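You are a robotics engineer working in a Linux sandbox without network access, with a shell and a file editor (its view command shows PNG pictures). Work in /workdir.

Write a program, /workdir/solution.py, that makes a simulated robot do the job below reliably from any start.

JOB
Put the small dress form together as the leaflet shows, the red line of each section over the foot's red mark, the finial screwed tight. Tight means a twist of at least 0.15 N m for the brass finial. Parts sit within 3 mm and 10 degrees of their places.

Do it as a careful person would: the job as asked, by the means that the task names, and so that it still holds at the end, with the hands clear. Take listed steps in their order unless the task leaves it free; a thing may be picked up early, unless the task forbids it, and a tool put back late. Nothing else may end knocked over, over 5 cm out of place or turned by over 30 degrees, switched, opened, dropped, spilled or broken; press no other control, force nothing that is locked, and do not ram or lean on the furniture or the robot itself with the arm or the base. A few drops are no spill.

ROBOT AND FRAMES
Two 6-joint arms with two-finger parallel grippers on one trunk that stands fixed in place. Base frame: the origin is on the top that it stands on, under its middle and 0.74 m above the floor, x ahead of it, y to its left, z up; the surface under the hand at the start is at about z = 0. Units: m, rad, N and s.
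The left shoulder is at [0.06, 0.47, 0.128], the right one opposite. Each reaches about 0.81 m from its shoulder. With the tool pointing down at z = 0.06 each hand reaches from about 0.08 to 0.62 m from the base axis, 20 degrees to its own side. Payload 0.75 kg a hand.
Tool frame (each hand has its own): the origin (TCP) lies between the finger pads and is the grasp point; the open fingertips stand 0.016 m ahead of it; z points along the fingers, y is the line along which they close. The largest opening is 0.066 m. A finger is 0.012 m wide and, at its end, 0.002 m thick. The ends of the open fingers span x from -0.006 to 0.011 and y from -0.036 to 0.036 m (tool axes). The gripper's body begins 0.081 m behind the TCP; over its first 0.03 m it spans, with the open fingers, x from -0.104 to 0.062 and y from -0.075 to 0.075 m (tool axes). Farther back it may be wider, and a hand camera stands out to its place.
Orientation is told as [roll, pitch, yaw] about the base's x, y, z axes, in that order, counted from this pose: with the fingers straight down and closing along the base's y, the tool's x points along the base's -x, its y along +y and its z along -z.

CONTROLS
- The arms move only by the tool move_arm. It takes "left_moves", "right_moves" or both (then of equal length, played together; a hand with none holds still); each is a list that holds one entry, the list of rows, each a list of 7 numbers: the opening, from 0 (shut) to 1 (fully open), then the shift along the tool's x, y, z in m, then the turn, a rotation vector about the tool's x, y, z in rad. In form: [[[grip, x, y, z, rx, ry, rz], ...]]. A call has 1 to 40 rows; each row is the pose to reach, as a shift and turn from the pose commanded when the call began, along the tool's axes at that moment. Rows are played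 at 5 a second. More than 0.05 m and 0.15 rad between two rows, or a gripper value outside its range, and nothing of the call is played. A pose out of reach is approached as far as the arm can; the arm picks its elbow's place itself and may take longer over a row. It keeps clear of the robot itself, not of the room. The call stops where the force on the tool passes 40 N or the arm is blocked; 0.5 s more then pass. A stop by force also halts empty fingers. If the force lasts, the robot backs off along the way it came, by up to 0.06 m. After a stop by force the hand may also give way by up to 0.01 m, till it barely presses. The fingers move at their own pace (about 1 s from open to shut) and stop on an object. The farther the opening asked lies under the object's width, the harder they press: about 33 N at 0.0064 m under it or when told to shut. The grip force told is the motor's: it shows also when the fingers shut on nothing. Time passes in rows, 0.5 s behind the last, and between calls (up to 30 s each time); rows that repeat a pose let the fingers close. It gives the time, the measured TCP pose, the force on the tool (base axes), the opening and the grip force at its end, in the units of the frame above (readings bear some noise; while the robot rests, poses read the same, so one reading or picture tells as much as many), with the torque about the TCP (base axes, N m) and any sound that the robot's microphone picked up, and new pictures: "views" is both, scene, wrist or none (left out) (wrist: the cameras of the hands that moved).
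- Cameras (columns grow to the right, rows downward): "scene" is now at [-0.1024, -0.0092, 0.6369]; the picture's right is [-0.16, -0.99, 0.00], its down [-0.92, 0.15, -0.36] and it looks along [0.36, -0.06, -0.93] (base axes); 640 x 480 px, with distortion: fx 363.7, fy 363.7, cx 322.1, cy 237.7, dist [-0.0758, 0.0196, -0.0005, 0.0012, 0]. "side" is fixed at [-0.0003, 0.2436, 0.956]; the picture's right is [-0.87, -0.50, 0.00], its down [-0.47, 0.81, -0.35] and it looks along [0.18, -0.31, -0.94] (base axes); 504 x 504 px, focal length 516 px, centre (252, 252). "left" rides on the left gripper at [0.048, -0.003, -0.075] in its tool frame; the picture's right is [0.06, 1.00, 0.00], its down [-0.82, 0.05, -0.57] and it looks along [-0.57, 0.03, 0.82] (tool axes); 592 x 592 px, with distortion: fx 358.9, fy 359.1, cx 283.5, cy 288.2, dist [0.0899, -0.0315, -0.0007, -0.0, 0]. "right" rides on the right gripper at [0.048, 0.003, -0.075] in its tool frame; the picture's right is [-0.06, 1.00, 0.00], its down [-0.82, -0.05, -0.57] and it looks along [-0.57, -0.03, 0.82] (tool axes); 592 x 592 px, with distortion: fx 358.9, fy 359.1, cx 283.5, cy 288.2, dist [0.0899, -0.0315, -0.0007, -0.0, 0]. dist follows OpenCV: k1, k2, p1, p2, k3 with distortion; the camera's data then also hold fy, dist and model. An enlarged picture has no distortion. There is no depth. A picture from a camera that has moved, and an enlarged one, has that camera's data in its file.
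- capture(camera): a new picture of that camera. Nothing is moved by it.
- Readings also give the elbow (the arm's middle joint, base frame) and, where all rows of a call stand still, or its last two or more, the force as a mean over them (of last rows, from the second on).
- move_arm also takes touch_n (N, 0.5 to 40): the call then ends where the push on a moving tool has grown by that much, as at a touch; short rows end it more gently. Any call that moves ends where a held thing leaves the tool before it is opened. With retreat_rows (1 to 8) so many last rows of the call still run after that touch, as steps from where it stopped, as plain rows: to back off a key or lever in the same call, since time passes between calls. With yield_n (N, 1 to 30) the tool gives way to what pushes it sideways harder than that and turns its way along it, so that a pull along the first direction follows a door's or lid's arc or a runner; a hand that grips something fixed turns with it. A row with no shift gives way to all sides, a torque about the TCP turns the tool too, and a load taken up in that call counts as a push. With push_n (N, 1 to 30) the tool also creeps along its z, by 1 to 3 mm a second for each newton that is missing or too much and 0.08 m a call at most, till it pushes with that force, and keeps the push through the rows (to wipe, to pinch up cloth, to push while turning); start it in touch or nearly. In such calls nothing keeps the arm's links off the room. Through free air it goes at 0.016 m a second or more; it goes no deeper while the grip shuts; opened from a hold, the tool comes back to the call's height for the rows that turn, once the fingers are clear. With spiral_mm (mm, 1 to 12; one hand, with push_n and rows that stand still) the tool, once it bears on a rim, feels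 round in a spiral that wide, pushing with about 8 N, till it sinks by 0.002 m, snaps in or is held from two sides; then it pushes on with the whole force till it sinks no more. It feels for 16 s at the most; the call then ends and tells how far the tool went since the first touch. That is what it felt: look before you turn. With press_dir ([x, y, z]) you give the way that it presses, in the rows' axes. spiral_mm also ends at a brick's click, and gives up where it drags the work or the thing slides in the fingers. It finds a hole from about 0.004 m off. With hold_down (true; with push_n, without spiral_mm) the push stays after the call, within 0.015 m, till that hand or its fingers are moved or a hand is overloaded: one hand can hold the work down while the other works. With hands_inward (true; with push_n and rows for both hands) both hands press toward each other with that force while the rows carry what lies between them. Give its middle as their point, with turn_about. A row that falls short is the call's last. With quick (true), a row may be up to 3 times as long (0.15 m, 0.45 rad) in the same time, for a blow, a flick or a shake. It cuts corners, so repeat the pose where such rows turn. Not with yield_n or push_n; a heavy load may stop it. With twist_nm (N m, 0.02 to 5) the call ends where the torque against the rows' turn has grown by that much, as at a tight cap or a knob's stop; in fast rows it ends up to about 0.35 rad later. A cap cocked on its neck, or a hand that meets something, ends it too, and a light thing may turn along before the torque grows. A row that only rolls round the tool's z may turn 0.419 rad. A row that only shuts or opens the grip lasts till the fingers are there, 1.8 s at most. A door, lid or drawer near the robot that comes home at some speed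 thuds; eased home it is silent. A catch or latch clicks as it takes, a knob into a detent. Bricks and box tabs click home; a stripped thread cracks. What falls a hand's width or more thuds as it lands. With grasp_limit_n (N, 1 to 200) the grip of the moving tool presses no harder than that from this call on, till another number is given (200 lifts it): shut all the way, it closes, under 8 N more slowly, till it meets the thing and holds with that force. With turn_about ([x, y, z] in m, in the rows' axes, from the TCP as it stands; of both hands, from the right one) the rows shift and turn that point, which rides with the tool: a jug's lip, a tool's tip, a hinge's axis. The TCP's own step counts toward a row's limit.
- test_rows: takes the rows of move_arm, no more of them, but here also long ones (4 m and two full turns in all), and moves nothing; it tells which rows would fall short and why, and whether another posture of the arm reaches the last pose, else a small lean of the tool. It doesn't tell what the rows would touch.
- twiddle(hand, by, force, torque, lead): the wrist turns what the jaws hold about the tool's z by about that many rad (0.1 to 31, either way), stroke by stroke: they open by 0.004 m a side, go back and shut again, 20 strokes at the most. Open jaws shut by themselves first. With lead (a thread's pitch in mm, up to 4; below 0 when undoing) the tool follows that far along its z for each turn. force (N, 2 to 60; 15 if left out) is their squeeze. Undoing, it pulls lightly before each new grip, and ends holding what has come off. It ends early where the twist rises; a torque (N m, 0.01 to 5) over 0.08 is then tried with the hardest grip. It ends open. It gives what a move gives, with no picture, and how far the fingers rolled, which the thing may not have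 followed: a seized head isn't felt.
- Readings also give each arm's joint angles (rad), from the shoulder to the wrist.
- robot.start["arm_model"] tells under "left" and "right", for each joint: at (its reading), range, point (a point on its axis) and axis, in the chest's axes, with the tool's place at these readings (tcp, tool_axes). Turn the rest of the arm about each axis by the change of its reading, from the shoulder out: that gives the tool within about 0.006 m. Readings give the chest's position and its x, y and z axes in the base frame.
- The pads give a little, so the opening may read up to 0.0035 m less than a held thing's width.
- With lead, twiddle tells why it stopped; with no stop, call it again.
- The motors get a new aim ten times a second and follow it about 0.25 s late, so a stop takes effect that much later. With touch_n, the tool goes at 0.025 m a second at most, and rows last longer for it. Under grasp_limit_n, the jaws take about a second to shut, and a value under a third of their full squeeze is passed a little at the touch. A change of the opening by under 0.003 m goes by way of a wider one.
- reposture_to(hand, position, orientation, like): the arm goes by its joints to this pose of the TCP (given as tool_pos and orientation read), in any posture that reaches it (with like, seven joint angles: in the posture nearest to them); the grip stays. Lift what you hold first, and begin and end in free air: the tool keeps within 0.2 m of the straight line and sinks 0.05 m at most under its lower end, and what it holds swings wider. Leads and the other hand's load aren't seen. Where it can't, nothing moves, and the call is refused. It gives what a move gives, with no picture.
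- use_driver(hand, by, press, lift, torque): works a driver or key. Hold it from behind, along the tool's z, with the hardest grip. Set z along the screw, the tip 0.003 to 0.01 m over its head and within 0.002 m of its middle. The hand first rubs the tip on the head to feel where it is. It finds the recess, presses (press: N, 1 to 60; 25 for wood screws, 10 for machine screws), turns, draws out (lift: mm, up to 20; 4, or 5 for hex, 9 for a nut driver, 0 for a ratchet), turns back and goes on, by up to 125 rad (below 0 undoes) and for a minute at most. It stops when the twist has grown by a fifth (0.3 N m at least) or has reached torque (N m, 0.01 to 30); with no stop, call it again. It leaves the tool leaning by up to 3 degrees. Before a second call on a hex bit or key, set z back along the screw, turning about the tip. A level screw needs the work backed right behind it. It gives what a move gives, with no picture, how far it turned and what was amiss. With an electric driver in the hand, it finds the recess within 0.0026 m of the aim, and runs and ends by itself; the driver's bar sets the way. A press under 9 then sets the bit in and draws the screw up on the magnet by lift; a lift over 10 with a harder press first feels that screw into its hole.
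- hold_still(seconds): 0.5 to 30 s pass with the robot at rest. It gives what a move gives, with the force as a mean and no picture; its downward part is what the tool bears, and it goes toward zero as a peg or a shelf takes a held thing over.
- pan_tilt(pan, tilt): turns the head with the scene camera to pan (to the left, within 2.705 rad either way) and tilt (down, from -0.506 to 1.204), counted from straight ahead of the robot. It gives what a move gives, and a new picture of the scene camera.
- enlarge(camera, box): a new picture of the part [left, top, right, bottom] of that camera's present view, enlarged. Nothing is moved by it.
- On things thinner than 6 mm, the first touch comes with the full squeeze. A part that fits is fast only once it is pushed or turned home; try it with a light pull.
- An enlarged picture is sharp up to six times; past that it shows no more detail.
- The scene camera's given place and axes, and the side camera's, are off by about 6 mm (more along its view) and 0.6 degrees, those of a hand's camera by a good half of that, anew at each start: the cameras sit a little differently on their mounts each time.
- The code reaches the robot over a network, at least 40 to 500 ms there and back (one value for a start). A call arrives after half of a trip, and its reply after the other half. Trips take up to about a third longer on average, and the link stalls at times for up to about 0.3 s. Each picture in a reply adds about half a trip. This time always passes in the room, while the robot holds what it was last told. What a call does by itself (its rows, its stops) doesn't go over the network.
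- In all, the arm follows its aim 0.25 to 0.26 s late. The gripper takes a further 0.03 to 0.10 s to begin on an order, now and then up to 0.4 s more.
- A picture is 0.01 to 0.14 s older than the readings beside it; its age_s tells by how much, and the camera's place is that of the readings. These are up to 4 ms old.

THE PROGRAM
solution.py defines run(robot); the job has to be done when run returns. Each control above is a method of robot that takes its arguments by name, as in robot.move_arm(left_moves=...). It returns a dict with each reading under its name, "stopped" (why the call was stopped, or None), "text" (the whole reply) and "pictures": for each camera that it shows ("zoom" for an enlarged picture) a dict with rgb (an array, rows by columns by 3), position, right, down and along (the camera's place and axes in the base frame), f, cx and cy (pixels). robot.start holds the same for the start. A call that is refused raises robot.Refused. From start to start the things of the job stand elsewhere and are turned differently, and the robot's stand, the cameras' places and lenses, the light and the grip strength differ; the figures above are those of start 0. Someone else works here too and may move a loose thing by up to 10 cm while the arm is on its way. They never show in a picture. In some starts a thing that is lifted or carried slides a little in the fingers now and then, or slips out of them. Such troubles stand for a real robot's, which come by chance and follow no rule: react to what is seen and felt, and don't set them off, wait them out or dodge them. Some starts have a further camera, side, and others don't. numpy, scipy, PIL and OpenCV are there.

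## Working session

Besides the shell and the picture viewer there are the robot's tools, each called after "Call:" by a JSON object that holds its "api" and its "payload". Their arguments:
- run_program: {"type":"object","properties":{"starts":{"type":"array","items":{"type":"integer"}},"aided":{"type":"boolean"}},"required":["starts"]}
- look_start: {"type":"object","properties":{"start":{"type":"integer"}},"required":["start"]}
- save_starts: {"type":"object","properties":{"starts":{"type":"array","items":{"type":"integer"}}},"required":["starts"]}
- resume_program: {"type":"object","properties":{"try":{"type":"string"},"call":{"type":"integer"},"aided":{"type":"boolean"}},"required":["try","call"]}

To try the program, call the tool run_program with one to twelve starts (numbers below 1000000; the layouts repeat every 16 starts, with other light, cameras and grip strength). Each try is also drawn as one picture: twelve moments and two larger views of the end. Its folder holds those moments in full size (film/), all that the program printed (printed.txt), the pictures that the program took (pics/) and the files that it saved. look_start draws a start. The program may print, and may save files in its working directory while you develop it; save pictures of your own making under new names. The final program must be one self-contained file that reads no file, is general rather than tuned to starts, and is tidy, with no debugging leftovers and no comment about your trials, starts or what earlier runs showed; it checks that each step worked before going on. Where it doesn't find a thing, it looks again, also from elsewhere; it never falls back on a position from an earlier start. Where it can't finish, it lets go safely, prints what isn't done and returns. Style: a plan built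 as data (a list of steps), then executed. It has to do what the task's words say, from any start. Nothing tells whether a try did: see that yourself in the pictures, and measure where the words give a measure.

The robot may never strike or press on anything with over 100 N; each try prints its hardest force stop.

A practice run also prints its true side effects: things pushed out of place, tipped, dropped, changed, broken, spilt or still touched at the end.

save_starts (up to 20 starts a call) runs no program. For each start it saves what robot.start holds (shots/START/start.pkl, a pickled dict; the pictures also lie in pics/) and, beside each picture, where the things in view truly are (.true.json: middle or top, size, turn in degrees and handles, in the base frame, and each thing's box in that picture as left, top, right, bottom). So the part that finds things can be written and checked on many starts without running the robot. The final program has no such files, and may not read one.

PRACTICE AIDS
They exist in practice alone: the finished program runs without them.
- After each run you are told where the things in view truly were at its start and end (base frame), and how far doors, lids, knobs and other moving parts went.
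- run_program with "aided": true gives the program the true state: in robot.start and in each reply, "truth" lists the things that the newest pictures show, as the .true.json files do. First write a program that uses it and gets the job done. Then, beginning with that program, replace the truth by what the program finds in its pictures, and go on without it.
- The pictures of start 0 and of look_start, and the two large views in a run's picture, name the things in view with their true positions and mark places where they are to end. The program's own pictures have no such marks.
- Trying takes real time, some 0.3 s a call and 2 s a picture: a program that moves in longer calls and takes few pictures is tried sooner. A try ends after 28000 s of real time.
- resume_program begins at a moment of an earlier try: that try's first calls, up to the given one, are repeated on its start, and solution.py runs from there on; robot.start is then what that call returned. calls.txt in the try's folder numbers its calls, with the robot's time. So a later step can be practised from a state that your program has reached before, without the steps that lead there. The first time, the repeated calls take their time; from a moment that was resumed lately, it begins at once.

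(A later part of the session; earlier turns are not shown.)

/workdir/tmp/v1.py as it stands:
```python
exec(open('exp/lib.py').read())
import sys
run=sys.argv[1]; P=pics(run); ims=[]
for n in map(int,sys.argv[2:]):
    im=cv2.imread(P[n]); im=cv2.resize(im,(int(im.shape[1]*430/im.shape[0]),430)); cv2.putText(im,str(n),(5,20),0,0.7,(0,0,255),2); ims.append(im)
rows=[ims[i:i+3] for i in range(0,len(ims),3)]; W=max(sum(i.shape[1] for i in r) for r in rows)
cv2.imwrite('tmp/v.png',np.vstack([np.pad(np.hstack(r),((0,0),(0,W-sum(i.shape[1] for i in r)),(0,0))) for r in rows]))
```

```bash
cd /workdir; cat src/a_head.py src/c_things.py src/f_find.py
```

```text
"""Assembles the small dress form as its leaflet shows."""
import itertools
from collections.abc import Callable
from contextlib import suppress
from dataclasses import dataclass
from functools import cached_property

import cv2
import numpy as np
from scipy.interpolate import PchipInterpolator
from scipy.spatial import cKDTree
from scipy.spatial.transform import Rotation

MM = 0.001
DEG = np.pi / 180
UP = np.array([0.0, 0.0, 1.0])


# ---------------------------------------------------------------- geometry

def turn(vector):
    return cv2.Rodrigues(np.asarray(vector, float))[0]


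def turn_of(R):
    return Rotation.from_matrix(R).as_rotvec()


def about_x(angle):
    c, s = np.cos(angle), np.sin(angle)
    return np.array([[1, 0, 0], [0, c, -s], [0, s, c]])


def about_y(angle):
    c, s = np.cos(angle), np.sin(angle)
    return np.array([[c, 0, s], [0, 1, 0], [-s, 0, c]])


def about_z(angle):
    c, s = np.cos(angle), np.sin(angle)
    return np.array([[c, -s, 0], [s, c, 0], [0, 0, 1]])


def pose(R=None, p=(0, 0, 0)):
    T = np.eye(4)
    if R is not None:
        T[:3, :3] = R
    T[:3, 3] = p
    return T


def inverse(T):
    return pose(T[:3, :3].T, -T[:3, :3].T @ T[:3, 3])


def apply(T, points):
    return np.asarray(points) @ T[:3, :3].T + T[:3, 3]


def shifted(T, shift):
    return pose(T[:3, :3], T[:3, 3] + shift)


def nudged(T, twist):
    """T after a shift and a turn about its own origin, both in base axes."""
    return pose(turn(twist[3:]) @ T[:3, :3], T[:3, 3] + twist[:3])


def twist_between(A, B):
    return np.r_[B[:3, 3] - A[:3, 3], turn_of(B[:3, :3] @ A[:3, :3].T)]


def norm(v):
    return np.linalg.norm(v, axis=-1)


def unit(v):
    v = np.asarray(v, float)
    return v / np.maximum(norm(v), 1e-12)[..., None]


def wrap(angle, period=2 * np.pi):
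    return (angle + period / 2) % period - period / 2


def heading(v):
    return np.arctan2(v[1], v[0])


def level(angle):
    return np.array([np.cos(angle), np.sin(angle), 0.0])


def angle_between(a, b):
    return np.arccos(np.clip(unit(a) @ unit(b), -1, 1))


def swing(a, b):
    """The smallest rotation that takes direction a to direction b."""
    return turn(unit(np.cross(a, b)) * angle_between(a, b))


def lever(reach):
    """Carries a twist about one point over to a point that lies so far from it."""
    L = np.eye(6)
    L[:3, 3:] = np.cross(reach, np.eye(3))
    return L


def scatter(T, shift, tilt, about):
    """The covariance of T's twist, if it may shift along and turn about the axes of another pose."""
    G = lever(T[:3, 3] - about[:3, 3]) @ np.kron(np.eye(2), about[:3, :3])
    return G * np.r_[np.broadcast_to(shift, 3), np.broadcast_to(tilt, 3)] ** 2 @ G.T


def widest(covariance, reach):
    """The largest spread, in m, that a twist's covariance gives a point so far from its origin."""
    L = lever(reach)[:3]
    return np.sqrt(np.linalg.eigvalsh(L @ covariance @ L.T)[-1])


# ---------------------------------------------------------------- the things on the table
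# Each has z up its axis from its underside, and its front (the red line) toward -y.

def bored(rings, sharp=(), power=2.0, red=0.0, floor=None):
    top = rings[-1][0]
    mouth = [(0, 7.9), (1.5, 6.4)] if floor is None else [(floor, 6.4)]
    return Shape([Lathe(rings, sharp, power)], Prism([*mouth, (top - 1.5, 6.4), (top, 7.9)], hollow=True), red)


SHAPES = {
    "foot": bored([(0, 57.7), (7.8, 58), (12, 55.1), (15.7, 38.1), (21.6, 21.8), (25.9, 17.9), (40, 18)],
                  sharp=(1, 2, 5), red=0.1, floor=12),
    "pole": Shape([Prism([(0, 4.5), (3, 6), (258.2, 6), (261.8, 3.1)]), Lathe([(30, 17), (34, 17)]),
                   Lathe([(261.8, 2.9), (272.3, 2.9)])]),
    "column": bored([(0, 16), (3.8, 16), (7, 12.5), (12, 14.2), (18, 14.8), (24, 14.3), (29, 12.2), (32, 16), (36, 16)],
                    sharp=(1, 2, 6, 7)),
    "hip": bored([(0, 43.1, 26.7, 28.1), (9.9, 43.2, 26.5, 28.8), (19.8, 43.2, 26.5, 29), (29.7, 42, 26.2, 25.4),
                  (39.5, 39.4, 25.5, 23.3), (50, 35.1, 24.1, 23.6)], power=2.34, red=0.09),
    "waist": bored([(0, 35.1, 24.1, 23.5), (8.9, 31.6, 22.7, 19.8), (18.8, 29.6, 21.9, 19.9), (29.7, 31, 22.6, 20.7),
                    (42, 34.1, 24.9, 22.1)], power=2.34, red=0.09),
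    "bust": bored([(0, 34.1, 24.9, 22), (9.9, 36, 29.1, 22.6), (21.8, 37.4, 32, 23.4), (33.6, 39, 30.3, 23.6),
                   (44.5, 41.5, 25.3, 22.7), (52.4, 45.1, 21, 19.7), (57.4, 44.4, 18.5, 18.2), (62.3, 39.5, 16.5, 16.7),
                   (66.3, 31.6, 15.3, 15.6), (71, 16.9, 14, 14.6)], power=2.34, red=0.09),
    "neck": bored([(0, 13.5), (10, 12.6), (20, 13.6)]),
    "plate": bored([(0, 15), (0.8, 15.9), (8, 16), (9, 15)], sharp=(1, 2)),
    "finial": Shape([Lathe([(0, 9.7), (3, 10), (5.3, 8.1), (9, 11.4), (13, 13.4), (17, 13.1), (20, 13.2), (23, 10.3),
                            (26, 6), (30.4, 2.3)], sharp=(1, 2))]),
    "section board": Shape([Prism([(0.3, -95, 95, -135, 135), (7.8, -95, 95, -135, 135)])], spacing=4 * MM),
    "pole board": Shape([Prism([(0.3, -85, 85, -145, 145), (7.8, -85, 85, -145, 145)])], spacing=4 * MM),
    "leaflet": Shape([Prism([(0, -210, 210, -95, -94), (265, -210, 210, 52, 53)])], spacing=8 * MM),
}
RESTS = Shape([Prism([(z + end, -20, 20, -20, -6) for end in (-6, 6)]) for z in (78.5, 214.5)])  # in the pole's frame

# Brightness, redness and yellowness as logarithms relative to the table's: lowest and highest.
COLOURS = {
    "black": ((-2.0, -0.14, -0.13), (-0.35, 0.04, 0.05)),
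    "wood": ((-0.4, 0.12, 0.18), (0.5, 0.25, 0.34)),
    "canvas": ((-0.55, -0.01, 0.065), (0.45, 0.09, 0.17)),
    "dark wood": ((-1.2, 0.14, 0.06), (-0.3, 0.45, 0.33)),
    "brass": ((-1.0, 0.13, 0.38), (0.4, 0.4, 1.5)),
    "red": ((-1.2, 0.5, -0.2), (0.3, 2.0, 0.3)),
    "paper": ((0.25, -0.06, -0.14), (1.2, 0.06, 0.06)),
    "steel": ((-0.7, -0.08, -0.1), (0.8, 0.05, 0.04)),
}


@dataclass
class Looks:
    """The colour that marks a thing and all that it shows, the tilts it can rest in and its turns to try (degrees)."""
    mark: str
    colours: tuple
    tilts: tuple
    turns: range


BOARD = Looks("wood", ("wood", "canvas"), (0,), range(0, 180, 2))
SECTION = Looks("canvas", ("canvas", "wood", "red", "black"), (0, 90, -90, 180), range(0, 360, 18))
TURNED_WOOD = Looks("dark wood", ("dark wood", "black"), (0, 90), range(0, 180, 18))
LOOKS = {
    "foot": Looks("black", ("black", "red"), (0,), range(0, 360, 10)),
    "pole": Looks("brass", ("steel", "brass"), (90,), range(0, 360, 2)),
    "bust": SECTION, "hip": SECTION, "waist": SECTION, "column": TURNED_WOOD, "plate": TURNED_WOOD,
    "finial": Looks("brass", ("brass",), (0, 76, 139), range(0, 360, 24)),
    "neck": Looks("canvas", ("canvas", "wood", "black"), (0, 90), range(0, 180, 18)),
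    "section board": BOARD, "pole board": BOARD,
    "leaflet": Looks("paper", ("paper",), (0,), range(-150, -30, 3)),
}
FACE_DOWN = 114  # the bust's tilt when it lies on its chest
FLAT = ("foot", "section board", "pole board", "leaflet")
TABLE = np.array([[-0.07, -0.55], [0.66, 0.55]])


class Thing(Frame):
    def __init__(self, name):
        super().__init__(np.eye(4))
        self.name, self.shape, self.looks = name, SHAPES[name], LOOKS[name]
        self.found, self.front, self.failed, self.pushed_from = False, 0.0, [], []
        self.tilts = (0, FACE_DOWN, -90, 180) if name == "bust" else self.looks.tilts

    @property
    def middle(self):
        return apply(self.T, self.shape.middle)


# ---------------------------------------------------------------- finding things

HALF_TURN = pose(about_z(np.pi))


def red_vote(view, shape, T, hiders):
    """Millimetres of the red line that show where they should, less half those that a sharp picture lacks."""
    X = apply(T, shape.red[:, 0])
    facing = np.sum(shape.red[:, 2] @ T[:3, :3].T * unit(view.eye - X), 1)
    shown = np.flatnonzero((facing > 0.2) & view.inside(view.project(X)))
    shown = shown[in_sight(X[shown], view.eye, [(shape, T, -0.3 * MM), *hiders])]
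    if not len(shown):
        return 0.0
    across = X[shown, None] + np.outer([-9, -3, -1.5, 0, 1.5, 3, 9], T[:3, 0]) * MM
    shades = view.sample(view.shades, view.project(across))
    redness = shades[..., 1] - np.maximum(shades[..., 2] - 0.12, 0)
    red = np.clip((redness[:, 1:-1].max(1) - redness[:, [0, -1]].max(1) - 0.2) / 0.2, 0, 1).sum()
    lacking = red < 3 and view.scale(T[:3, 3]) * MM > 0.75
    return red - lacking * np.sum(facing[shown] > 0.5) / 2


def mark_of(thing, tilt):
    """What gives the thing away at this tilt: a colour or the hole, its place on the thing and its radius."""
    if thing.looks.mark == "canvas" and tilt in (0, 180):
        return "hole", UP * thing.shape.height * (tilt == 0), 6 * MM
    box = thing.shape.solids[1].box if thing.name == "pole" else thing.shape.box
    return thing.looks.mark, box.mean(0), np.sort(box[1] - box[0])[1] / 2


def seeds(view, mark, radius, height, hiders, count=5):
    """Places at this height where the mark gathers at about its size."""
    step = max(2 * MM, radius / 20)
    grid = np.stack(np.meshgrid(*(np.arange(a, b, step) for a, b in TABLE.T), [height]), -1)[:, :, 0]
    pixels = view.project(grid)

    def blur(values, size):
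        return cv2.GaussianBlur(values.astype(np.float32), (0, 0), size / step)

    if mark == "hole":
        light, wood = blur(view.sample(view.shades, pixels)[..., 0], MM), blur(view.colour(pixels, "wood"), MM)
        ring = [np.round(level(a)[:2] * 11 * MM / step).astype(int) for a in np.arange(12) * np.pi / 6]
        light_around, wood_around = (np.array([np.roll(m, k, (0, 1)) for k in ring]) for m in (light, wood))
        gathered = (light_around.mean(0) - 0.5 * light_around.std(0) - blur(light, 3 * MM) - 0.15) * wood_around.mean(0)
    else:
        marked = view.colour(pixels, mark)
        gathered = blur(marked, 0.55 * radius) - 2 * blur(marked, 2 * radius)
    peaks = (gathered == cv2.dilate(gathered, np.ones([int(2 * radius / step) | 1] * 2, np.uint8))) & (gathered > 0.03)
    places = grid[peaks][np.argsort(-gathered[peaks])]
    return places[in_sight(places + 0.03 * (places - view.eye), view.eye, hiders) | (radius > 0.05)][:count]


def rest_spreads(thing, T):
    """How far a thing that was just found may be from where it seems, as the arguments of scatter."""
    middle = pose(None, apply(T, thing.shape.middle))
    if thing.name in FLAT:
        return np.array([20, 20, 0.3]) * MM, np.array([0.1, 0.1, 20]) * DEG, middle
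    return np.array([20, 20, 5]) * MM, np.array([4 if thing.name == "pole" else 10] * 2 + [30]) * DEG, middle


def pushed(thing):
    """The upset of a flat thing that someone has pushed over the table."""
    return np.array([35, 35, 0.1]) * MM, np.array([0.1, 0.1, 12]) * DEG, pose(None, thing.middle)


def patches(view, thing, T):
    """Pixels just inside the thing's outline, which should show its colours, and just outside, which shouldn't."""
    shape = thing.shape
    cloud = shape.solids[0].corners.reshape(-1, 3) if thing.name == "pole" else shape.sample(500)
    hull = cv2.convexHull(view.project(apply(T, cloud)).astype(np.float32))[:, 0]
    loop = np.vstack([hull, hull[:1]])
    run = np.r_[0, np.cumsum(norm(np.diff(loop, axis=0)))]
    rim = np.stack([np.interp(np.arange(40) * run[-1] / 40, run, loop[:, k]) for k in (0, 1)], 1)
    outward = unit(np.roll(rim, -1, 0) - np.roll(rim, 1, 0))[:, ::-1] * [1, -1]
    aside = outward * view.scale(T[:3, 3]) * (3 * MM + 0.02 * np.ptp(shape.box, axis=0)[0])
    return [(rim - aside, thing.looks.colours, 0.5), (rim + aside, (thing.looks.mark,), -0.5)]


def likeness(view, thing, sighting, hiders):
    """How well edges, colours and the red line agree with the thing in that pose."""
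    if sighting.count < 20:
        return 0.0
    within, without = (view.colour(patch[view.inside(patch) | ~view.inside(patch).any()], *names).mean()
                       for patch, names, _ in patches(view, thing, sighting.T))
    return (sighting.share * min(1, (within - without) / 0.6)
            + 0.06 * np.tanh(red_vote(view, thing.shape, sighting.T, hiders) / 15))


def laid_out(view, thing, R, spot, place, reach):
    """The score and the pose of the thing, turned so, where it fits best with its spot about at the place."""
    T, score = pose(R, place - R @ spot), 0.0
    for _ in range(1 + (reach > 40 * MM)):
        trace = view.trace(thing.shape, T, spacing=4)
        if len(trace) > 20:
            T, score = view.slide(T, trace, reach, 2 * MM + reach / 25, patches(view, thing, T))
            T = pose(R, view.at_height(view.project(apply(T, spot)), place[2]) - R @ spot)
    return score, T


def refined(view, thing, T, hiders, slack):
    """Likeness and pose of the thing, fitted from T on. Slack is the covariance that the camera's error adds."""
    sighting = view.fit(thing.shape, T, T, scatter(T, *rest_spreads(thing, T)) + slack(T), hiders)
    tilt = angle_between(sighting.T[:3, 2], UP) / DEG
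    off = min(abs(tilt - abs(resting)) for resting in thing.tilts) * DEG
    return likeness(view, thing, sighting, hiders) - 0.04 * (tilt > 45) - 0.5 * off ** 2, sighting.T


def candidates(view, thing, hiders, slack):
    """Likeness and pose of the thing wherever it may be."""
    results = []
    for tilt in thing.tilts:
        mark, spot, radius = mark_of(thing, tilt)
        tipped = about_x(tilt * DEG)
        height = spot @ tipped[2] - (thing.shape.cloud @ tipped[2]).min() + (0 if thing.name in FLAT else 5 * MM)
        for place in seeds(view, mark, radius, height, hiders):
            tried = [laid_out(view, thing, about_z(yaw * DEG) @ tipped, spot, place, 4 * MM + 0.5 * radius)
                     for yaw in thing.looks.turns]
            results += [refined(view, thing, T, hiders, slack)
                        for score, T in sorted(tried, key=lambda t: -t[0])[:3] if score > 0.4]
    return results
```

```bash
cd /workdir; cat src/j_cell.py src/bb_belief.py
```

```text
# ---------------------------------------------------------------- the robot and what it knows of the table

class Cell:
    def __init__(self, robot):
        self.robot, self.belief, self.random = robot, Belief(), np.random.default_rng(0)
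        self.things = {name: self.belief.add(Thing(name)) for name in LOOKS}
        self.foot, self.pole = self.things["foot"], self.things["pole"]
        self.hands = [Hand(self, side) for side in ("left", "right")]
        self.head = self.belief.add(Frame(np.eye(4)))
        self.scene = self.belief.add(Camera(np.eye(4), self.head), np.r_[[7 * MM] * 3, [0.7 * DEG] * 3])
        self.lens, self.rests, self.clutter = None, None, np.zeros((0, 3))

    def call(self, control, **arguments):
        try:
            reply = getattr(self.robot, control)(**arguments)
        except self.robot.Refused as refusal:
            raise Trouble(f"{control} was refused: {refusal}") from refusal
        if "left_tool_pos" in reply:
            for hand in self.hands:
                hand.read(reply)
        return reply

    def found(self):
        return [thing for thing in self.things.values() if thing.found]

    def obstacles(self):
        """The things other than the boards, which count as floor."""
        return [thing for thing in self.found() if thing.looks is not BOARD]

    def riding_on(self, thing):
        """The thing and all that has been put on it."""
        return [thing] + [rider for other in self.found() if other.parent is thing for rider in self.riding_on(other)]

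    def fixtures(self):
        """The shapes and poses of the robot's own posts and of the pole's rests."""
        rests = [] if self.rests is None else [(RESTS, self.things["pole board"].T @ self.rests)]
        return [(MAST, np.eye(4)), *rests] + [(PEDESTAL, hand.base) for hand in self.hands]

    def floor(self, X, grown=0.0):
        """The height of the table or of a board under each point."""
        z = np.zeros(len(X))
        for board in self.found():
            if board.looks is BOARD:
                over = np.all(abs(apply(inverse(board.T), X)[:, :2]) < board.shape.box[1, :2] + grown, 1)
                z[over] = board.shape.height
        return z

    def flat_under(self, X):
        """The height of the floor under these points, or None if a board's edge runs there."""
        low, high = self.floor(X, -3 * MM).min(), self.floor(X, 3 * MM).max()
        return low if low == high else None

    def hiders(self, view, thing=None):
        things = [(t.shape, t.T, 0.7 * MM) for t in self.obstacles() if t is not thing]
        arms = [(shape, T, margin + 2 * MM) for hand in self.hands
                for shape, T, margin in hand.pieces(hand.q, hand.width)[-2 if view.camera is hand.camera else 0:]]
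        return things + arms + [(shape, T, MM) for shape, T in self.fixtures()]

    # pictures

    def aim_head(self):
        self.lens = self.call("pan_tilt", pan=0.0, tilt=1.1)["pictures"]["scene"]
        self.head.local = told_pose(self.lens)
        return View(self.lens, self.scene)

    def enlarged(self, corners):
        """The scene camera's picture between two corners, given as slopes to its axis."""
        bent = corners * (1 + self.lens["dist"][0] * np.sum(corners ** 2, 1))[:, None]
        box = bent * self.lens["f"] + [self.lens["cx"], self.lens["cy"]]
        size = np.array(self.lens["rgb"].shape[1::-1])
        box = np.clip(box + np.maximum(-box[0], 0) - np.maximum(box[1] - size, 0), 0, size)
        picture = self.call("enlarge", camera="scene", box=box.ravel().astype(int).tolist())["pictures"]["zoom"]
        self.head.local = told_pose(picture)
        return picture

    def overview(self, columns, rows):
        """The table as the scene camera shows it, put together from so many enlarged pictures."""
        u, v = np.linspace(-0.78, 0.78, columns + 1), np.linspace(-0.3, 0.48, rows + 1)
        tiles = [self.enlarged(np.array([[u[i] - 0.02, v[k] - 0.015], [u[i + 1] + 0.02, v[k + 1] + 0.015]]))
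                 for k in range(rows) for i in range(columns)]
        return View(stitched(tiles), self.scene)

    def close_up(self, *points):
        Y = apply(inverse(self.scene.T), np.array(points))
        slopes = Y[:, :2] / Y[:, 2:]
        half = np.array([4, 3]) * max(0.037, *((np.ptp(slopes, axis=0) + 0.16) / [8, 6]))
        return View(self.enlarged((slopes.min(0) + slopes.max(0)) / 2 + [-half, half]), self.scene)

    def capture(self, hand):
        return View(self.call("capture", camera=hand.side)["pictures"][hand.side], hand.camera)

    # what pictures tell

    def learn_cast(self, view):
        """Notes in what colour this picture's camera shows the bare table."""
        X = np.array(list(itertools.product(np.arange(0, 0.4, 0.015), np.arange(-0.33, 0.33, 0.015), [0])))
        X = X[(self.floor(X, 10 * MM) == 0) & view.inside(view.project(X))]
        X = X[in_sight(X, view.eye, self.hiders(view))]
        if len(X) > 60:
            view.camera.cast = np.median(view.sample(view.raw_shades, view.project(X)), 0)

    def measure(self, view, thing, hiders, starts, extra=0.0):
        """The best fit of the thing from these starts, if it is a likely one. The extra covariance allows it more."""
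        shape, prior = thing.shape, thing.T
        covariance, best = self.belief.covariance(thing, view.camera) + extra, None
        for T in starts:
            trace = view.trace(shape, T, hiders)
            if len(trace) >= 15:
                spot, extent = trace[:, 0].mean(0), norm(trace[:, 0].std(0))
                blur = (0.8 if thing.looks is BOARD else 0.25) * MM
                misfit = scatter(T, blur, blur / extent, T @ pose(None, spot))
                doubt = widest(covariance, T[:3, :3] @ spot)
                if doubt * view.scale(apply(T, spot)) > 2:
                    T, _ = view.slide(T, trace, min(3 * doubt, 0.1), 0.7 * MM + doubt / 12,
                                      patches(view, thing, T) if doubt > 8 * MM else ())
                fit = view.fit(shape, T, prior, covariance + misfit, hiders, (8, 5, 3, 2, 1.3, 1.3)[2 * (doubt < MM):])
                miss, soften = twist_between(prior, fit.T), np.linalg.inv(np.eye(6) + fit.weight @ misfit)
                likely = fit.count >= 15 and miss @ np.linalg.solve(covariance + misfit, miss) < 40
                if likely and fit.share > (best.share if best else 0.45):
                    best = Sighting(fit.T, soften @ fit.weight, soften @ fit.pull, fit.share, fit.count)
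        return best

    def sight(self, view, thing, upset=None, sunk=(0,)):
        """Measures the thing where it is believed to be. Tells whether it is there, or None if it isn't in sight.

        An upset, as the arguments of scatter, is how far it may be off after all. It counts if it fits clearly better,
        and is tried with the thing sunk by each of these depths.
        """
        T, hiders = thing.T, self.hiders(view, thing)
        best = self.measure(view, thing, hiders, [T])
        if upset and not (best and best.share > 0.8):
            _, tilts, about = upset
            steps = itertools.product(*(range(-2, 3) if tilt > 8 * DEG else [0] for tilt in tilts))
            starts = [shifted(about @ pose(turn(tilts * step)) @ inverse(about) @ T, -UP * depth)
                      for step in steps if norm(step) <= 2 for depth in sunk]
            other = self.measure(view, thing, hiders, starts, scatter(T, *upset))
            share, count = (best.share + 0.08, 0.7 * best.count) if best else (0.5, 0)
            if other and other.share > share and other.count > count:
                best = other
                self.belief.loosen(thing, *upset)
        if not best:
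            shown, whole = (len(view.trace(thing.shape, T, some)) for some in (hiders, ()))
            return False if view.inside(view.project(thing.middle)) and shown > max(15, 0.4 * whole) else None
        self.belief.fuse(thing, view.camera, best.T, best.weight, best.pull)
        if len(thing.shape.red):
            self.check_front(view, thing, hiders)
        return True

    def check_front(self, view, thing, hiders):
        """Adds up the evidence for the side that the red line is on, and turns the thing round if it is against."""
        ahead, behind = (red_vote(view, thing.shape, T, hiders) for T in (thing.T, thing.T @ HALF_TURN))
        thing.front = min(thing.front + ahead - behind, 100)
        if thing.front < -10 and not any(other.parent is thing for other in self.things.values()):
            thing.local, thing.front = thing.local @ HALF_TURN, -thing.front
            self.belief.fade(thing, 0)
            self.belief.loosen(thing, 4 * MM, 4 * DEG, pose(None, thing.middle))
            self.sight(view, thing)

    def look(self, view, things):
        """Measures all these things that the picture shows, and returns those that are missing from it."""
        return [thing for thing in things if thing.name != "leaflet" and self.sight(view, thing) is False]

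    def place(self, view, thing, T):
        """Starts afresh with the thing lying where the picture shows it."""
        self.belief.put(thing, T)
        self.belief.loosen(thing, 20 * MM, 10 * DEG, pose(None, thing.middle))
        covariance = self.belief.covariance(thing, view.camera)
        fit = view.fit(thing.shape, T, T, covariance, self.hiders(view, thing), (2, 1.3))
        misfit = scatter(T, *((0.01, 0.1) if thing.name == "leaflet" else (0.5 * MM, 2 * DEG)), T)
        self.belief.fuse(thing, view.camera, fit.T, np.linalg.solve(np.eye(6) + fit.weight @ misfit, fit.weight))
        thing.found = True

    def even_floor(self, thing):
        """The height of the floor if the thing stands upright where that is even, else None."""
        T, cloud = thing.T, thing.shape.cloud
        if angle_between(T[:3, 2], UP) < 15 * DEG:
            return 0.0 if thing.name in FLAT else self.flat_under(apply(T, cloud[cloud[:, 2] < MM]))

    def leaning(self, thing):
        """The upset of a thing that may lean on a board's edge in another way than is believed."""
        tilt = 11 if self.even_floor(thing) is None else 2
        return 3 * MM, np.array([tilt, tilt, 8]) * DEG, pose(None, thing.middle)

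    def ground(self, *things):
        """Takes in that loose things rest on the floor, and that those which stand where it is even stand level."""
        for thing in sorted(things, key=lambda thing: thing.name not in FLAT):
            if thing.found and thing.parent is None and thing is not self.pole:
                T, X, z = thing.T, apply(thing.T, thing.shape.cloud), self.even_floor(thing)
                if z is not None:
                    self.belief.pin(thing, None, pose(swing(T[:3, 2], UP) @ T[:3, :3], [*T[:2, 3], z]),
                                    [1, 1, 0.3 * MM], [0.3 * DEG, 0.3 * DEG, 10], pose(None, T[:3, 3]))
                else:
                    self.belief.pin(thing, None, shifted(T, -UP * (X[:, 2] - self.floor(X)).min()),
                                    [1, 1, 4 * MM], 10, pose(None, thing.middle))

    def slack(self, view):
        """The covariance that the camera's error adds to a pose."""
        covariance = self.belief.covariance(view.camera)
        return lambda T: lever(T[:3, 3] - view.eye) @ covariance @ lever(T[:3, 3] - view.eye).T

    def drawn(self, view, thing, T):
        """Tells whether what looks like the thing in this pose is rather one of the leaflet's drawings."""
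        leaflet, X = self.things["leaflet"], apply(T, thing.shape.sample(100))
        return leaflet.found and in_sight(X, view.eye, [(leaflet.shape, leaflet.T, 8 * MM)]).mean() < 0.7

    def options(self, view, thing):
        """Likeness, pose and middle of the thing wherever it may be and no other thing is."""
        if thing not in view.maps:
            view.maps[thing] = [(score, T, apply(T, thing.shape.middle))
                                for score, T in candidates(view, thing, self.hiders(view, thing), self.slack(view))
                                if not self.drawn(view, thing, T)]
        taken = [other.middle for other in self.found() if other.looks is thing.looks]
        return [option for option in view.maps[thing] if all(norm((option[2] - at)[:2]) > 22 * MM for at in taken)]

    def best_option(self, view, thing):
        """The likeliest pose that leaves the lost things which look like this one their own places."""
        rivals = [self.options(view, other) for other in self.things.values()
                  if other.looks is thing.looks and other is not thing and not other.found]

        def merit(option):
            left = [[score for score, _, at in rival if norm((at - option[2])[:2]) > 22 * MM] for rival in rivals]
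            return option[0] + sum(max([0.45, *scores]) for scores in left)

        return max(self.options(view, thing), key=merit, default=(0.0, None))[:2]

    def find(self, view, thing):
        """Searches the picture for the thing; a small or doubtful one is looked at again from close up."""
        thing.found, thing.front = False, 0.0
        score, T = self.best_option(view, thing)
        if score > 0.3 and view.camera is self.scene and thing.name not in (*FLAT, "pole"):
            if score < 0.8 or not len(thing.shape.red):
                middle = apply(T, thing.shape.middle)
                view = self.close_up(middle)
                near = [option[:2] for option in self.options(view, thing) if norm((option[2] - middle)[:2]) < 30 * MM]
                score, T = max([refined(view, thing, T, self.hiders(view, thing), self.slack(view)), *near],
                               key=lambda option: option[0])
        fallen = thing.looks is SECTION and score and T[2, 2] < 0.7
        if score > (0.25 if thing.name == "leaflet" else 0.6 if fallen else 0.5):
            self.place(view, thing, T)
            if score < 0.8 and thing.name not in (*FLAT, "pole"):
                self.sight(view, thing, self.leaning(thing))

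    def agreement(self, view, things):
        """How well the edges and red lines of these things show where they are believed to be."""
        scores, weights = [], []
        for thing in things:
            T, hiders = thing.T, self.hiders(view, thing)
            fit = view.fit(thing.shape, T, T, scatter(T, 2 * MM, 2 * DEG, T), hiders, (3, 1.3))
            red = red_vote(view, thing.shape, fit.T, hiders) if len(thing.shape.red) else 0.0
            scores.append(fit.share + 0.15 * np.tanh(red / 10))
            weights.append(min(fit.count, 80) + 1)
        return np.average(scores, weights=weights)

    def find_stand(self, view):
        """Searches the picture for the foot, in the turn that suits all that is on it best. Tells if it is found."""
        foot, stack, before = self.foot, self.riding_on(self.foot), self.foot.local
        near = [option for option in candidates(view, foot, (), self.slack(view))
                if norm((option[1] - before)[:2, 3]) < 0.15]
        place, turned = max(near, key=lambda option: option[0], default=(0, before))[1][:3, 3], [(0.5, before)]
        for angle in np.arange(36) * 10 * DEG:
            foot.local = pose(about_z(angle), place)
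            turned.append((self.agreement(view, stack), foot.local))
        foot.local = max(turned, key=lambda option: option[0])[1]
        self.belief.loosen(foot, np.array([4, 4, 0.1]) * MM, np.array([0.1, 0.1, 5]) * DEG, foot.T)
        return foot not in self.look(view, stack)

    def find_clutter(self, view):
        """Notes large coloured patches that are none of the things, as heaps to keep off."""
        step = 8 * MM
        grid = np.stack(np.meshgrid(np.arange(0, 0.66, step), np.arange(-0.66, 0.66, step), [0.01]), -1)[:, :, 0]
        pixels = view.project(grid)
        coloured = (norm(view.sample(view.shades, pixels)[..., 1:]) > 0.25) & view.inside(pixels)
        coloured &= self.floor(grid.reshape(-1, 3), 15 * MM).reshape(coloured.shape) == 0
        heaps = cv2.morphologyEx(coloured.astype(np.uint8), cv2.MORPH_OPEN, np.ones((9, 9), np.uint8))
        near = cv2.dilate(heaps, np.ones((11, 11), np.uint8))
        spots = grid[(near > 0) & coloured]
        spots = spots[in_sight(spots, view.eye, self.hiders(view))]
        self.clutter = np.vstack([spots + UP * rise for rise in (0, 0.015, 0.03)])


# ---------------------------------------------------------------- what is believed of all poses

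class Frame:
    """A pose that rides on its parent's. Its unknowns are a twist in its own axes."""
    size = 6

    def __init__(self, local, parent=None):
        self.local, self.parent = local, parent

    @property
    def T(self):
        return self.local if self.parent is None else self.parent.T @ self.local

    def slopes(self):
        return np.kron(np.eye(2), self.T[:3, :3])

    def nudge(self, step):
        self.local = self.local @ pose(turn(step[3:]), step[:3])


class Belief:
    """A Kalman filter over the errors of the arms and cameras and the poses of the things."""

    def __init__(self):
        self.slots, self.P = {}, np.zeros((0, 0))

    def add(self, frame, spreads=0.0):
        self.slots[frame] = slice(len(self.P), len(self.P) + frame.size)
        self.P = np.pad(self.P, (0, frame.size))
        self.fade(frame, 0, spreads)
        return frame

    def slopes(self, frame, seen_from=None):
        """How the frame's twist, or its twist relative to another frame, changes with the unknowns."""
        J, origin = np.zeros((6, len(self.P))), frame.T[:3, 3]
        for link, sign in ((frame, 1), (seen_from, -1)):
            while link:
                J[:, self.slots[link]] += sign * lever(origin - link.T[:3, 3]) @ link.slopes()
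                link = link.parent
        return J

    def covariance(self, frame, seen_from=None):
        J = self.slopes(frame, seen_from)
        return J @ self.P @ J.T

    def doubt(self, frame, seen_from, point):
        """The largest spread, in m, of a point of the frame relative to the other frame."""
        return widest(self.covariance(frame, seen_from), frame.T[:3, :3] @ point)

    def loosen(self, frame, shift, tilt, about):
        own = frame.slopes()
        self.P[self.slots[frame], self.slots[frame]] += own.T @ scatter(frame.T, shift, tilt, about) @ own

    def fade(self, frame, kept, spreads=0.0):
        """Lets what is known of the frame give way to fresh errors of these spreads."""
        slot = self.slots[frame]
        self.P[slot] *= kept
        self.P[:, slot] *= kept
        self.P[slot, slot] += np.eye(frame.size) * np.square(spreads) * (1 - kept ** 2)

    def put(self, frame, T, parent=None):
        """Forgets what was known of the frame, and sets its pose."""
        self.fade(frame, 0)
        frame.parent, frame.local = parent, T if parent is None else inverse(parent.T) @ T

    def attach(self, frame, parent):
        """Lets the frame ride on another parent from now on."""
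        F, T = np.eye(len(self.P)), frame.T
        F[self.slots[frame]] = frame.slopes().T @ self.slopes(frame, parent)
        self.P = F @ self.P @ F.T
        frame.parent, frame.local = parent, T if parent is None else inverse(parent.T) @ T

    def fuse(self, frame, seen_from, T, weight, pull=0.0):
        """Takes in that the frame lies at T, or a pull away, were the other frame right. The weight may be singular."""
        relative = T if seen_from is None else inverse(seen_from.T) @ T
        moved = np.zeros(len(self.P))
        for _ in range(3):
            J = self.slopes(frame, seen_from)
            gain = self.P @ J.T @ np.linalg.inv(np.eye(6) + weight @ J @ self.P @ J.T)
            miss = twist_between(frame.T, relative if seen_from is None else seen_from.T @ relative)
            step = gain @ (weight @ (miss + J @ moved) + pull) - moved
            for link, slot in self.slots.items():
                link.nudge(step[slot])
            moved += step
        self.P = self.P - gain @ weight @ J @ self.P
        self.P = (self.P + self.P.T) / 2

    def pin(self, frame, seen_from, T, shift, tilt, about):
        """Takes in that the frame lies at T, to within these spreads along and about the axes of another pose."""
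        G = np.linalg.inv(lever(frame.T[:3, 3] - about[:3, 3]) @ np.kron(np.eye(2), about[:3, :3]))
        self.fuse(frame, seen_from, T, G.T / np.r_[np.broadcast_to(shift, 3), np.broadcast_to(tilt, 3)] ** 2 @ G)
```

```bash
cd /workdir; export LC_ALL=C OMP_NUM_THREADS=1; cat src/m_work.py; cat exp/lib.py
```

```text
# ---------------------------------------------------------------- looking, taking and putting down

class Worker:
    """The robot's plain skills."""

    def __init__(self, robot):
        self.cell = Cell(robot)
        self.belief, self.things, self.hands = self.cell.belief, self.cell.things, self.cell.hands

    def travel(self, hand, T):
        """Goes there round everything, giving the more room the less the arm is known."""
        goal = hand.joints(T)
        if goal is None:
            raise Trouble(f"the {hand.side} hand can't reach that far")
        margin = 16 * MM + min(self.belief.doubt(hand.tool, self.cell.foot, np.zeros(3)), 20 * MM)
        hand.follow(Room(self.cell, hand).route(goal, hand.width, hand.held, margin))

    def withdraw(self, hand):
        if apart(hand.T, hand.rest) > 50 * MM:
            self.travel(hand, hand.rest)
        hand.regain_aim()

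    def clear_view(self):
        """Draws both hands up and back from the table before anything is known of it."""
        for hand in self.hands:
            hand.regain_aim()
            hand.follow([np.linspace(hand.q, hand.joints(hand.rest), 25)])

    def survey(self):
        cell, plain = self.cell, self.cell.aim_head()
        cell.learn_cast(plain)
        view = cell.overview(3, 2)
        for thing in self.things.values():
            cell.find(plain if thing.name == "leaflet" else view, thing)
        if not cell.foot.found:
            raise Trouble("the foot isn't found")
        cell.ground(*cell.found())
        if cell.pole.found and self.things["pole board"].found:
            cell.rests = inverse(self.things["pole board"].T) @ cell.pole.T
        cell.find_clutter(plain)

    def viewpoints(self, hand, point, distance, azimuths):
        """Tool poses, with room around them, from which the hand's camera looks at the point along those azimuths."""
        room = Room(self.cell, hand)
        margin = 20 * MM + self.belief.doubt(hand.tool, self.cell.foot, np.zeros(3)) / 2
        for azimuth, tilt in itertools.product(azimuths, (0, 25 * DEG, -25 * DEG)):
            R = pointing(azimuth, tilt)
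            T = pose(R, point - R @ apply(hand.mount, UP * distance))
            q = hand.joints(T)
            if strain(q) < 0.7 and room.gap(q, OPENING) > min(margin, 28 * MM):
                yield T

    def view_from(self, hand, T):
        self.travel(hand, T)
        view = self.cell.capture(hand)
        self.cell.learn_cast(view)
        self.cell.look(view, self.cell.found())
        return view

    def calibrate(self, side):
        """Shows the things to the hand's camera from postures far apart, which teaches the arm's errors."""
        cell, hand, visited = self.cell, next(hand for hand in self.hands if hand.side == side), []
        near = sorted((t for t in cell.found() if t.name in GRIPS), key=lambda t: norm(t.middle - hand.base[:3, 3]))
        for rank, thing in enumerate([cell.foot, *near[:1], cell.foot, *near[1:3]]):
            facing = heading(thing.middle - hand.base[:3, 3])
            azimuths = facing + np.arange(-4, 5) * 30 * DEG * (rank > 0)
            options = list(self.viewpoints(hand, thing.middle, 0.24 if rank else 0.32, np.unique(azimuths)))
            if options:
                T = max(options, key=lambda T: min((norm(hand.joints(T) - q) for q in visited), default=0))
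                self.view_from(hand, T)
                visited.append(hand.q)
        self.withdraw(hand)

    def confirm_front(self, thing):
        """Looks at the side where the red line should be, unless enough of it has been seen."""
        for hand in sorted(self.hands, key=lambda hand: norm(thing.middle - hand.base[:3, 3])):
            if len(thing.shape.red) and thing.front < 25:
                azimuths = heading(thing.T[:3, 1]) + np.array([0, 180, 35, -35, 145, -145]) * DEG
                for T in itertools.islice(self.viewpoints(hand, thing.middle, 0.22, azimuths), 1):
                    self.view_from(hand, T)
                    self.withdraw(hand)

    def check_table(self):
        """Makes sure that the loose things lie where they are believed to, and finds those that don't."""
        cell = self.cell
        loose = [thing for thing in self.things.values() if thing.parent is None and thing.name != "leaflet"]
        missing = cell.look(cell.overview(2, 1), [thing for thing in loose if thing.found])
        if missing or not all(thing.found for thing in loose):
            view, stand_found = cell.overview(3, 2), True
            for thing in cell.look(view, missing):
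                if thing is cell.foot:
                    stand_found = cell.find_stand(view)
                elif thing.name in FLAT:
                    cell.sight(view, thing, pushed(thing))
                else:
                    thing.found = False
            for thing in loose:
                if not thing.found:
                    cell.find(view, thing)
                    cell.ground(thing)
            if not stand_found:
                raise Trouble("the foot isn't found")

    def search(self, thing):
        """Looks for the thing propped up as well, and then with the hands' cameras, first where it was last known."""
        thing.tilts = thing.looks.tilts + (40, -40, FACE_DOWN, 140, -140)
        self.cell.find(self.cell.overview(3, 2), thing)
        spots = [np.array([x, y, 0]) for x in (0.05, 0.33) for y in (-0.25, 0, 0.25)]
        for spot in [thing.middle * [1, 1, 0], *sorted(spots, key=lambda spot: norm(spot - thing.middle))]:
            for hand in sorted(self.hands, key=lambda hand: norm(spot - hand.base[:3, 3]))[:1 + (abs(spot[1]) < 0.12)]:
                azimuths = heading(spot - hand.base[:3, 3]) + np.array([0, 40, -40]) * DEG
                for T in itertools.islice(self.viewpoints(hand, spot, 0.27, azimuths), 0 if thing.found else 1):
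                    self.cell.find(self.view_from(hand, T), thing)
                    self.withdraw(hand)
        if not thing.found:
            raise Trouble(f"the {thing.name} isn't found")
        self.cell.ground(thing)

    def inspect(self, hand, thing):
        """Looks at the thing from near by before it is touched. Raises unless it lies about as was planned for."""
        cell, view, axis = self.cell, self.cell.capture(hand), thing.T[:3, 2]
        if not cell.sight(view, thing, cell.leaning(thing)):
            cell.find(view, thing)
            cell.ground(thing)
            raise Trouble(f"the {thing.name} isn't where it was")
        cell.look(view, [other for other in cell.found() if other is not thing])
        cell.ground(thing)
        if angle_between(axis, thing.T[:3, 2]) > 8 * DEG:
            raise Trouble(f"the {thing.name} leans otherwise than it seemed")

    def approach(self, hold, thing):
        """Brings the open hand round the thing, after a look at it from near by."""
        hand = hold.hand

        def standoff():
            gap, T = Room(self.cell, hand, **{thing.name: None}).standoff(thing.T @ hold.grasp, hold.opening)
            if gap <= 0:
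                raise Trouble(f"there is no room to take the {thing.name}")
            return T

        hand.open_to(hold.opening)
        self.travel(hand, standoff())
        self.inspect(hand, thing)
        hand.settle(standoff(), 2 * MM, 2)
        hand.settle(thing.T @ hold.grasp, 0.9 * MM, 4)

    def pick(self, hold, thing, lift):
        hand = hold.hand
        thing.failed.append((hand, hold.grasp))
        self.approach(hold, thing)
        hand.open_to(0)
        if not -9 * MM < hand.width - hold.width < 4 * MM:
            raise Trouble(f"the fingers closed to {hand.width / MM:.0f} mm on the {thing.name}")
        self.belief.attach(thing, hand.tool)
        hand.held, hand.taken_at, hand.held_width = thing, hand.T, hand.width
        self.belief.loosen(thing, 1.5 * MM, 3 * DEG, hand.T)
        hand.glide(shifted(hand.T, UP * lift))
        self.check_hold(hand)
        thing.failed.pop()

    def check_hold(self, hand):
        """Measures how the thing sits in the fingers, where it may have slid. Returns the picture."""
        thing, view = hand.held, self.cell.capture(hand)
        if hand.width < 4 * MM:
            hand.lose_load()
            raise Trouble(f"the {thing.name} has slipped out")
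        self.belief.loosen(thing, np.array([1, 0.3, 1]) * MM, np.array([0.5, 1.5, 0.5]) * DEG, hand.T)
        upset, sunk = (np.array([7, 1, 7]) * MM, np.array([3, 14, 6]) * DEG, hand.T), np.array([0, 8, 16]) * MM
        slid = hand.feel_slide() if thing.looks is SECTION else 0.0
        if slid:
            self.belief.loosen(thing, 4 * MM, 3 * DEG, hand.T)
            sunk = sunk - 8 * MM
        if thing.name == "finial":  # a shiny ball tells little of its distance, so it is only let slide down
            upset, sunk = (np.array([0.7, 0.7, 5]) * MM, np.full(3, 3 * DEG), pose(None, thing.middle)), [0]
        if not self.cell.sight(view, thing, upset, sunk):
            raise Trouble(f"the {thing.name} isn't seen in the fingers")
        if slid > 28 * MM:
            raise Trouble(f"the {thing.name} has slid too far down in the fingers")
        return view

    def between_fingers(self, hand):
        return [thing for thing in self.cell.found() if norm(thing.middle - hand.T[:3, 3]) < 25 * MM]

    def let_go(self, hand, parent=None):
        """Opens the fingers and backs away from what is between them."""
        thing = hand.held
        hand.held = None
        if thing:
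            self.belief.attach(thing, parent)
            self.belief.loosen(thing, 1.5 * MM, 3 * DEG, thing.T)
        room = Room(self.cell, hand, **{t.name: None for t in [thing, *self.between_fingers(hand)] if t})
        hand.open_to(OPENING if room.gap(hand.q, OPENING, grasping=True) > 5 * MM else hand.opening)
        gap, T = room.standoff(hand.T, hand.opening)
        for way in ([T] if gap > 0 else []) + [shifted(hand.T, -hand.T[:3, 2] * back * MM) for back in (40, 20)]:
            if hand.line(hand.T, way) is not None:
                hand.glide(way)
                break

    def set_down(self, hand, T):
        thing = hand.held
        self.travel(hand, shifted(T, UP * Chooser.LIFT) @ inverse(thing.local))
        view = self.check_hold(hand)
        self.cell.look(view, [other for other in self.cell.found() if other is not thing])
        hand.settle(shifted(T, UP * 5 * MM) @ inverse(thing.local), 2 * MM, 2)
        hand.glide(shifted(T, -UP * 0.5 * MM) @ inverse(thing.local), 0.15, free=False)
        self.let_go(hand)
        self.cell.sight(self.cell.capture(hand), thing, self.cell.leaning(thing))
        self.cell.ground(thing)

    def put_back(self, hand):
        """Lowers the held thing to the place that it was taken from, or till it touches."""
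        X = apply(hand.taken_at @ hand.held.local, hand.held.shape.cloud)
        rise = max(Chooser.LIFT, (self.cell.floor(X) - X[:, 2]).max() + 20 * MM)
        self.travel(hand, shifted(hand.taken_at, UP * rise))
        hand.glide(hand.taken_at, 0.15, free=False, touch_n=12)

    def shifts(self, thing):
        """The shifts over the table that are open to the thing."""
        cell, X = self.cell, apply(thing.T, thing.shape.sample(300))
        room = Room(cell, self.hands[0], **{other.name: None for other in cell.riding_on(thing)})
        least = min(5 * MM, room.distance(X, 0) - MM)
        for azimuth, length in itertools.product(np.arange(24) * 15 * DEG, np.array([15, 24, 33, 42, 60, 80]) * MM):
            shift = level(azimuth) * length
            swept = np.vstack([X + shift * share for share in (0.25, 0.5, 0.75, 1)])
            on_table = swept[:, 0].min() > TABLE[0, 0] + 25 * MM
            uphill = np.any(cell.floor(swept, 2 * MM) >= swept[:, 2] + 2 * MM)
            if on_table and not uphill and room.distance(swept, 0) > least and room.distance(X + shift, 0) > 5 * MM:
                yield shift

    def push(self, thing, pushes):
        """Pushes the thing over the table with the shut fingertips, and measures it afresh."""
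        cell, pushing = self.cell, Pushing(self.cell, thing)
        hand, first, shift = pushing.choose(pushes)
        hand.open_to(0)
        self.travel(hand, pushing.standoff(hand, first)[1])
        first, way = inverse(thing.T) @ first, unit(shift)
        if thing in cell.look(cell.capture(hand), cell.found()):
            raise Trouble(f"the {thing.name} isn't where it was")
        hand.settle(thing.T @ first, 1.2 * MM, 3, weights=[0.5, 0.5, 1])
        last = shifted(thing.T @ first, shift + way * 8 * MM)
        hand.glide(last, 0.15, free=False)
        hand.glide(shifted(last, way * np.clip((last - hand.T)[:3, 3] @ way, 0, 10 * MM)), 0.15, free=False)
        thing.local = shifted(thing.local, shift - way * ((last - hand.T)[:3, 3] @ way))
        self.belief.loosen(thing, np.array([5, 5, 0.1]) * MM, np.array([0.1, 0.1, 5]) * DEG, pose(None, thing.middle))
        hand.glide(shifted(hand.T, -hand.T[:3, 2] * 40 * MM - way * 5 * MM))
        if thing is cell.foot:
            cell.look(cell.capture(hand), cell.riding_on(thing))
        self.withdraw(hand)
        hand.open_to(OPENING)
        if thing is cell.foot:
            view = cell.close_up(*(other.middle for other in cell.riding_on(thing)))
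            cell.sight(view, thing, pushed(thing))
            cell.look(view, cell.found())
        else:
            thing.found = False

    def make_room(self, thing, cost_at):
        """Pushes a thing to where its pose costs less, or at least away from its neighbours and the table's edge."""
        room, X = Room(self.cell, self.hands[0], **{thing.name: None}), apply(thing.T, thing.shape.cloud[::40])

        def price(shift):
            free = min(room.tree.query(X + shift)[0].min(), (X + shift)[:, 0].min() - TABLE[0, 0] - 30 * MM)
            remote = norm((thing.middle + shift)[:2] - [0.2, np.sign(thing.middle[1]) * 0.19])
            there = min(cost_at(shifted(thing.T, shift)) + norm(shift) / 0.06, 8)
            again = sum(np.exp(-norm(thing.middle + shift - place) / 0.04) for place in thing.pushed_from)
            return there + 3 * np.exp(-free / 0.02) + remote / 0.045 + 3 * again

        pushes = [(cost + 3 * abs(side), thing.middle + np.cross(UP, unit(shift)) * side * 7 * MM, shift)
                  for shift in self.shifts(thing) for cost in [price(shift)] for side in (0, 1, -1)]
        thing.pushed_from.append(thing.middle)
        self.push(thing, pushes)
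        thing.failed.clear()

    def choose_move(self, moves, rooms):
        """The cost, the hand, the move and the tool's roll for the best of these costs and moves."""
        options = []
        for cost, move in moves:
            swept = np.vstack([apply(T, move.thing.shape.cloud[::20]) for T in move.poses()])
            free = swept[:, 0].min() > TABLE[0, 0] + 20 * MM and rooms[self.hands[0]].distance(swept, 0) > 3 * MM
            for roll in (1, -1) if free and move.feasible() else ():
                tools = [shifted(tool, UP * 3 * MM) for tool in move.tools(roll)]
                options += [(cost + max(strain(hand.joints(tool)) for tool in tools), hand, move, roll, tools)
                            for hand in self.hands]

        def risk(hand, move, roll, tools):
            gap = min(*(rooms[hand].standoff(tool, move.opening)[0] for tool in (tools[0], tools[-1])),
                      *(rooms[hand].gap_along(A, B, move.opening) for A, B in zip(tools, tools[1:])))
            return np.exp(-gap / (4 * MM)) if gap > 0 else np.inf

        return (*cheapest(options, risk, 3), (np.inf, None, None, None))[0][:4]

    def help_up(self, thing):
        """Tips a fallen thing nearer to upright, or else turns or pushes it to where that can be done."""
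        cell, face = self.cell, ways_up(self.cell, thing, thing.T)[0].face
        rooms = {hand: Room(cell, hand, **{thing.name: None}) for hand in self.hands}

        def tipping(T):
            return self.choose_move([(0, move) for move in ways_up(cell, thing, T)], rooms)

        def swivels(T, count):
            """Turns all the way round, each with the cost of tipping the thing after it."""
            moves = [Swivelling(cell, thing, T, face, wrap(2 * np.pi * k / count)) for k in range(count)]
            return [(tipping(move.poses()[-1])[0] + abs(move.angle) / 3, move) for move in moves]

        _, hand, move, roll = tipping(thing.T)
        if hand is None:
            costs, moves = zip(*swivels(thing.T, 24))
            narrow = np.sum([np.roll(costs, k) == np.inf for k in (-1, 1)], 0)
            _, hand, move, roll = self.choose_move(zip(costs + narrow, moves), rooms)
        if hand:
            self.carry_through(hand, move, roll)
        else:
            self.make_room(thing, lambda T: min(cost for cost, _ in swivels(T, 5)))

    def carry_through(self, hand, move, roll):
        """Makes the move with a fallen thing, after a look at it from near by."""
        thing, first = move.thing, shifted(move.tools(roll)[0], UP * 3 * MM)
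        hand.open_to(move.opening)
        self.travel(hand, Room(self.cell, hand, **{thing.name: None}).standoff(first, move.opening)[1])
        self.inspect(hand, thing)
        move.start_from(thing.T)
        tools = move.tools(roll)
        lines = [hand.line(A, B) for A, B in zip(tools, tools[1:])]
        if any(line is None for line in lines):
            raise Trouble(f"the {hand.side} hand can't help the {thing.name} up")
        hand.settle(tools[0], MM, 3)
        thing.found = False
        if move.pinched:
            hand.open_to(0)
        hand.follow([np.vstack(lines)], 0.25, free=False)
        hand.open_to(move.opening)
        hand.glide(shifted(hand.T, -hand.T[:3, 2] * 55 * MM))
        self.withdraw(hand)
# common development helpers
exec(open('exp/replay.py').read())
import time
def snap(run,step):
    L=pickle.load(open('runs/%s/log.pkl'%run,'rb')); return restore(L['snaps'][step][1],None)
def explain(room,q,opening,load=None):
    hand=room.hand; out=[]
    for name,(shape,T,m) in zip('upper fore wrist body f1 f2'.split(),hand.pieces(q,opening)):
        X=apply(T,shape.cloud); d,i=room.tree.query(X); k=d.argmin()
        out.append('%s %.0f@%s h%.0f'%(name,(d[k]-m)*1000,_f(room.tree.data[i[k]],d=0),min(99,(room.height(X)-m)*1000)))
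    return ' | '.join(out)
def resume(run,step,stop):
    """the present code from the snapshot of a step, on the logged replies up to call stop"""
    d='runs/'+run; R=Replay(d,stop); n,blob=R.log['snaps'][step]
    for nm,kk,r in R.log['replies'][:n]:
        for c in r.get('pictures',{}): R.files.remove(next(f for f in R.files if f.endswith(c+'.png')))
    R.n=n; _LOG['replies'][:]=[None]*n; _LOG['lines'].clear(); b=restore(blob,Recorder(R)); _last['R']=R
    try:
        for s in PLAN[step:]: _carry(b,s)
    except Stop: pass
    return b
def truth_at(run,n):
    """the newest truth of each thing up to call n"""
    L=pickle.load(open('runs/%s/log.pkl'%run,'rb')); out={}
    for r in [L['start']]+[x[2] for x in L['replies'][:n]]:
        t=r.get('truth') or []
        for e in (t if isinstance(t,list) else t.values()): out[e.get('name')]=e
    return out
def desc(h): return '%s%d/%d'%(h.hand.side[0],np.round(np.degrees(np.arccos(-h.grasp[2,2]))*np.sign(-h.grasp[2,0]+1e-9)),round(h.shakiness/.8))
def pics(run):
    L=pickle.load(open('runs/%s/log.pkl'%run,'rb')); files=sorted(glob.glob('runs/%s/pics/[0-9]*.png'%run)); out={}
    for n,r in enumerate([L['start']]+[x[2] for x in L['replies']]):
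        for c,p in r.get('pictures',{}).items(): f=next(f for f in files if f.endswith(c+'.png')); files.remove(f); out[n]=f
    return out
```

```bash
cd /workdir; export LC_ALL=C OMP_NUM_THREADS=1; python tmp/v1.py 045_start135 5 12 13 89 130 86; grep -n "" runs/045_start135/calls.txt | sed -n 1,18p | cut -c1-150
```

```text
1:1 0.8 s reposture_to
2:2 4.2 s move_arm
3:3 5.0 s reposture_to
4:4 9.3 s move_arm
5:5 10.4 s pan_tilt
6:6 10.6 s enlarge
7:7 10.7 s enlarge
8:8 10.8 s enlarge
9:9 11.0 s enlarge
10:10 11.1 s enlarge
11:11 11.2 s enlarge
12:12 34.4 s enlarge
13:13 35.5 s enlarge
14:14 39.6 s enlarge
15:15 42.3 s enlarge
16:16 53.2 s move_arm
17:17 53.3 s capture
18:18 60.4 s move_arm
```

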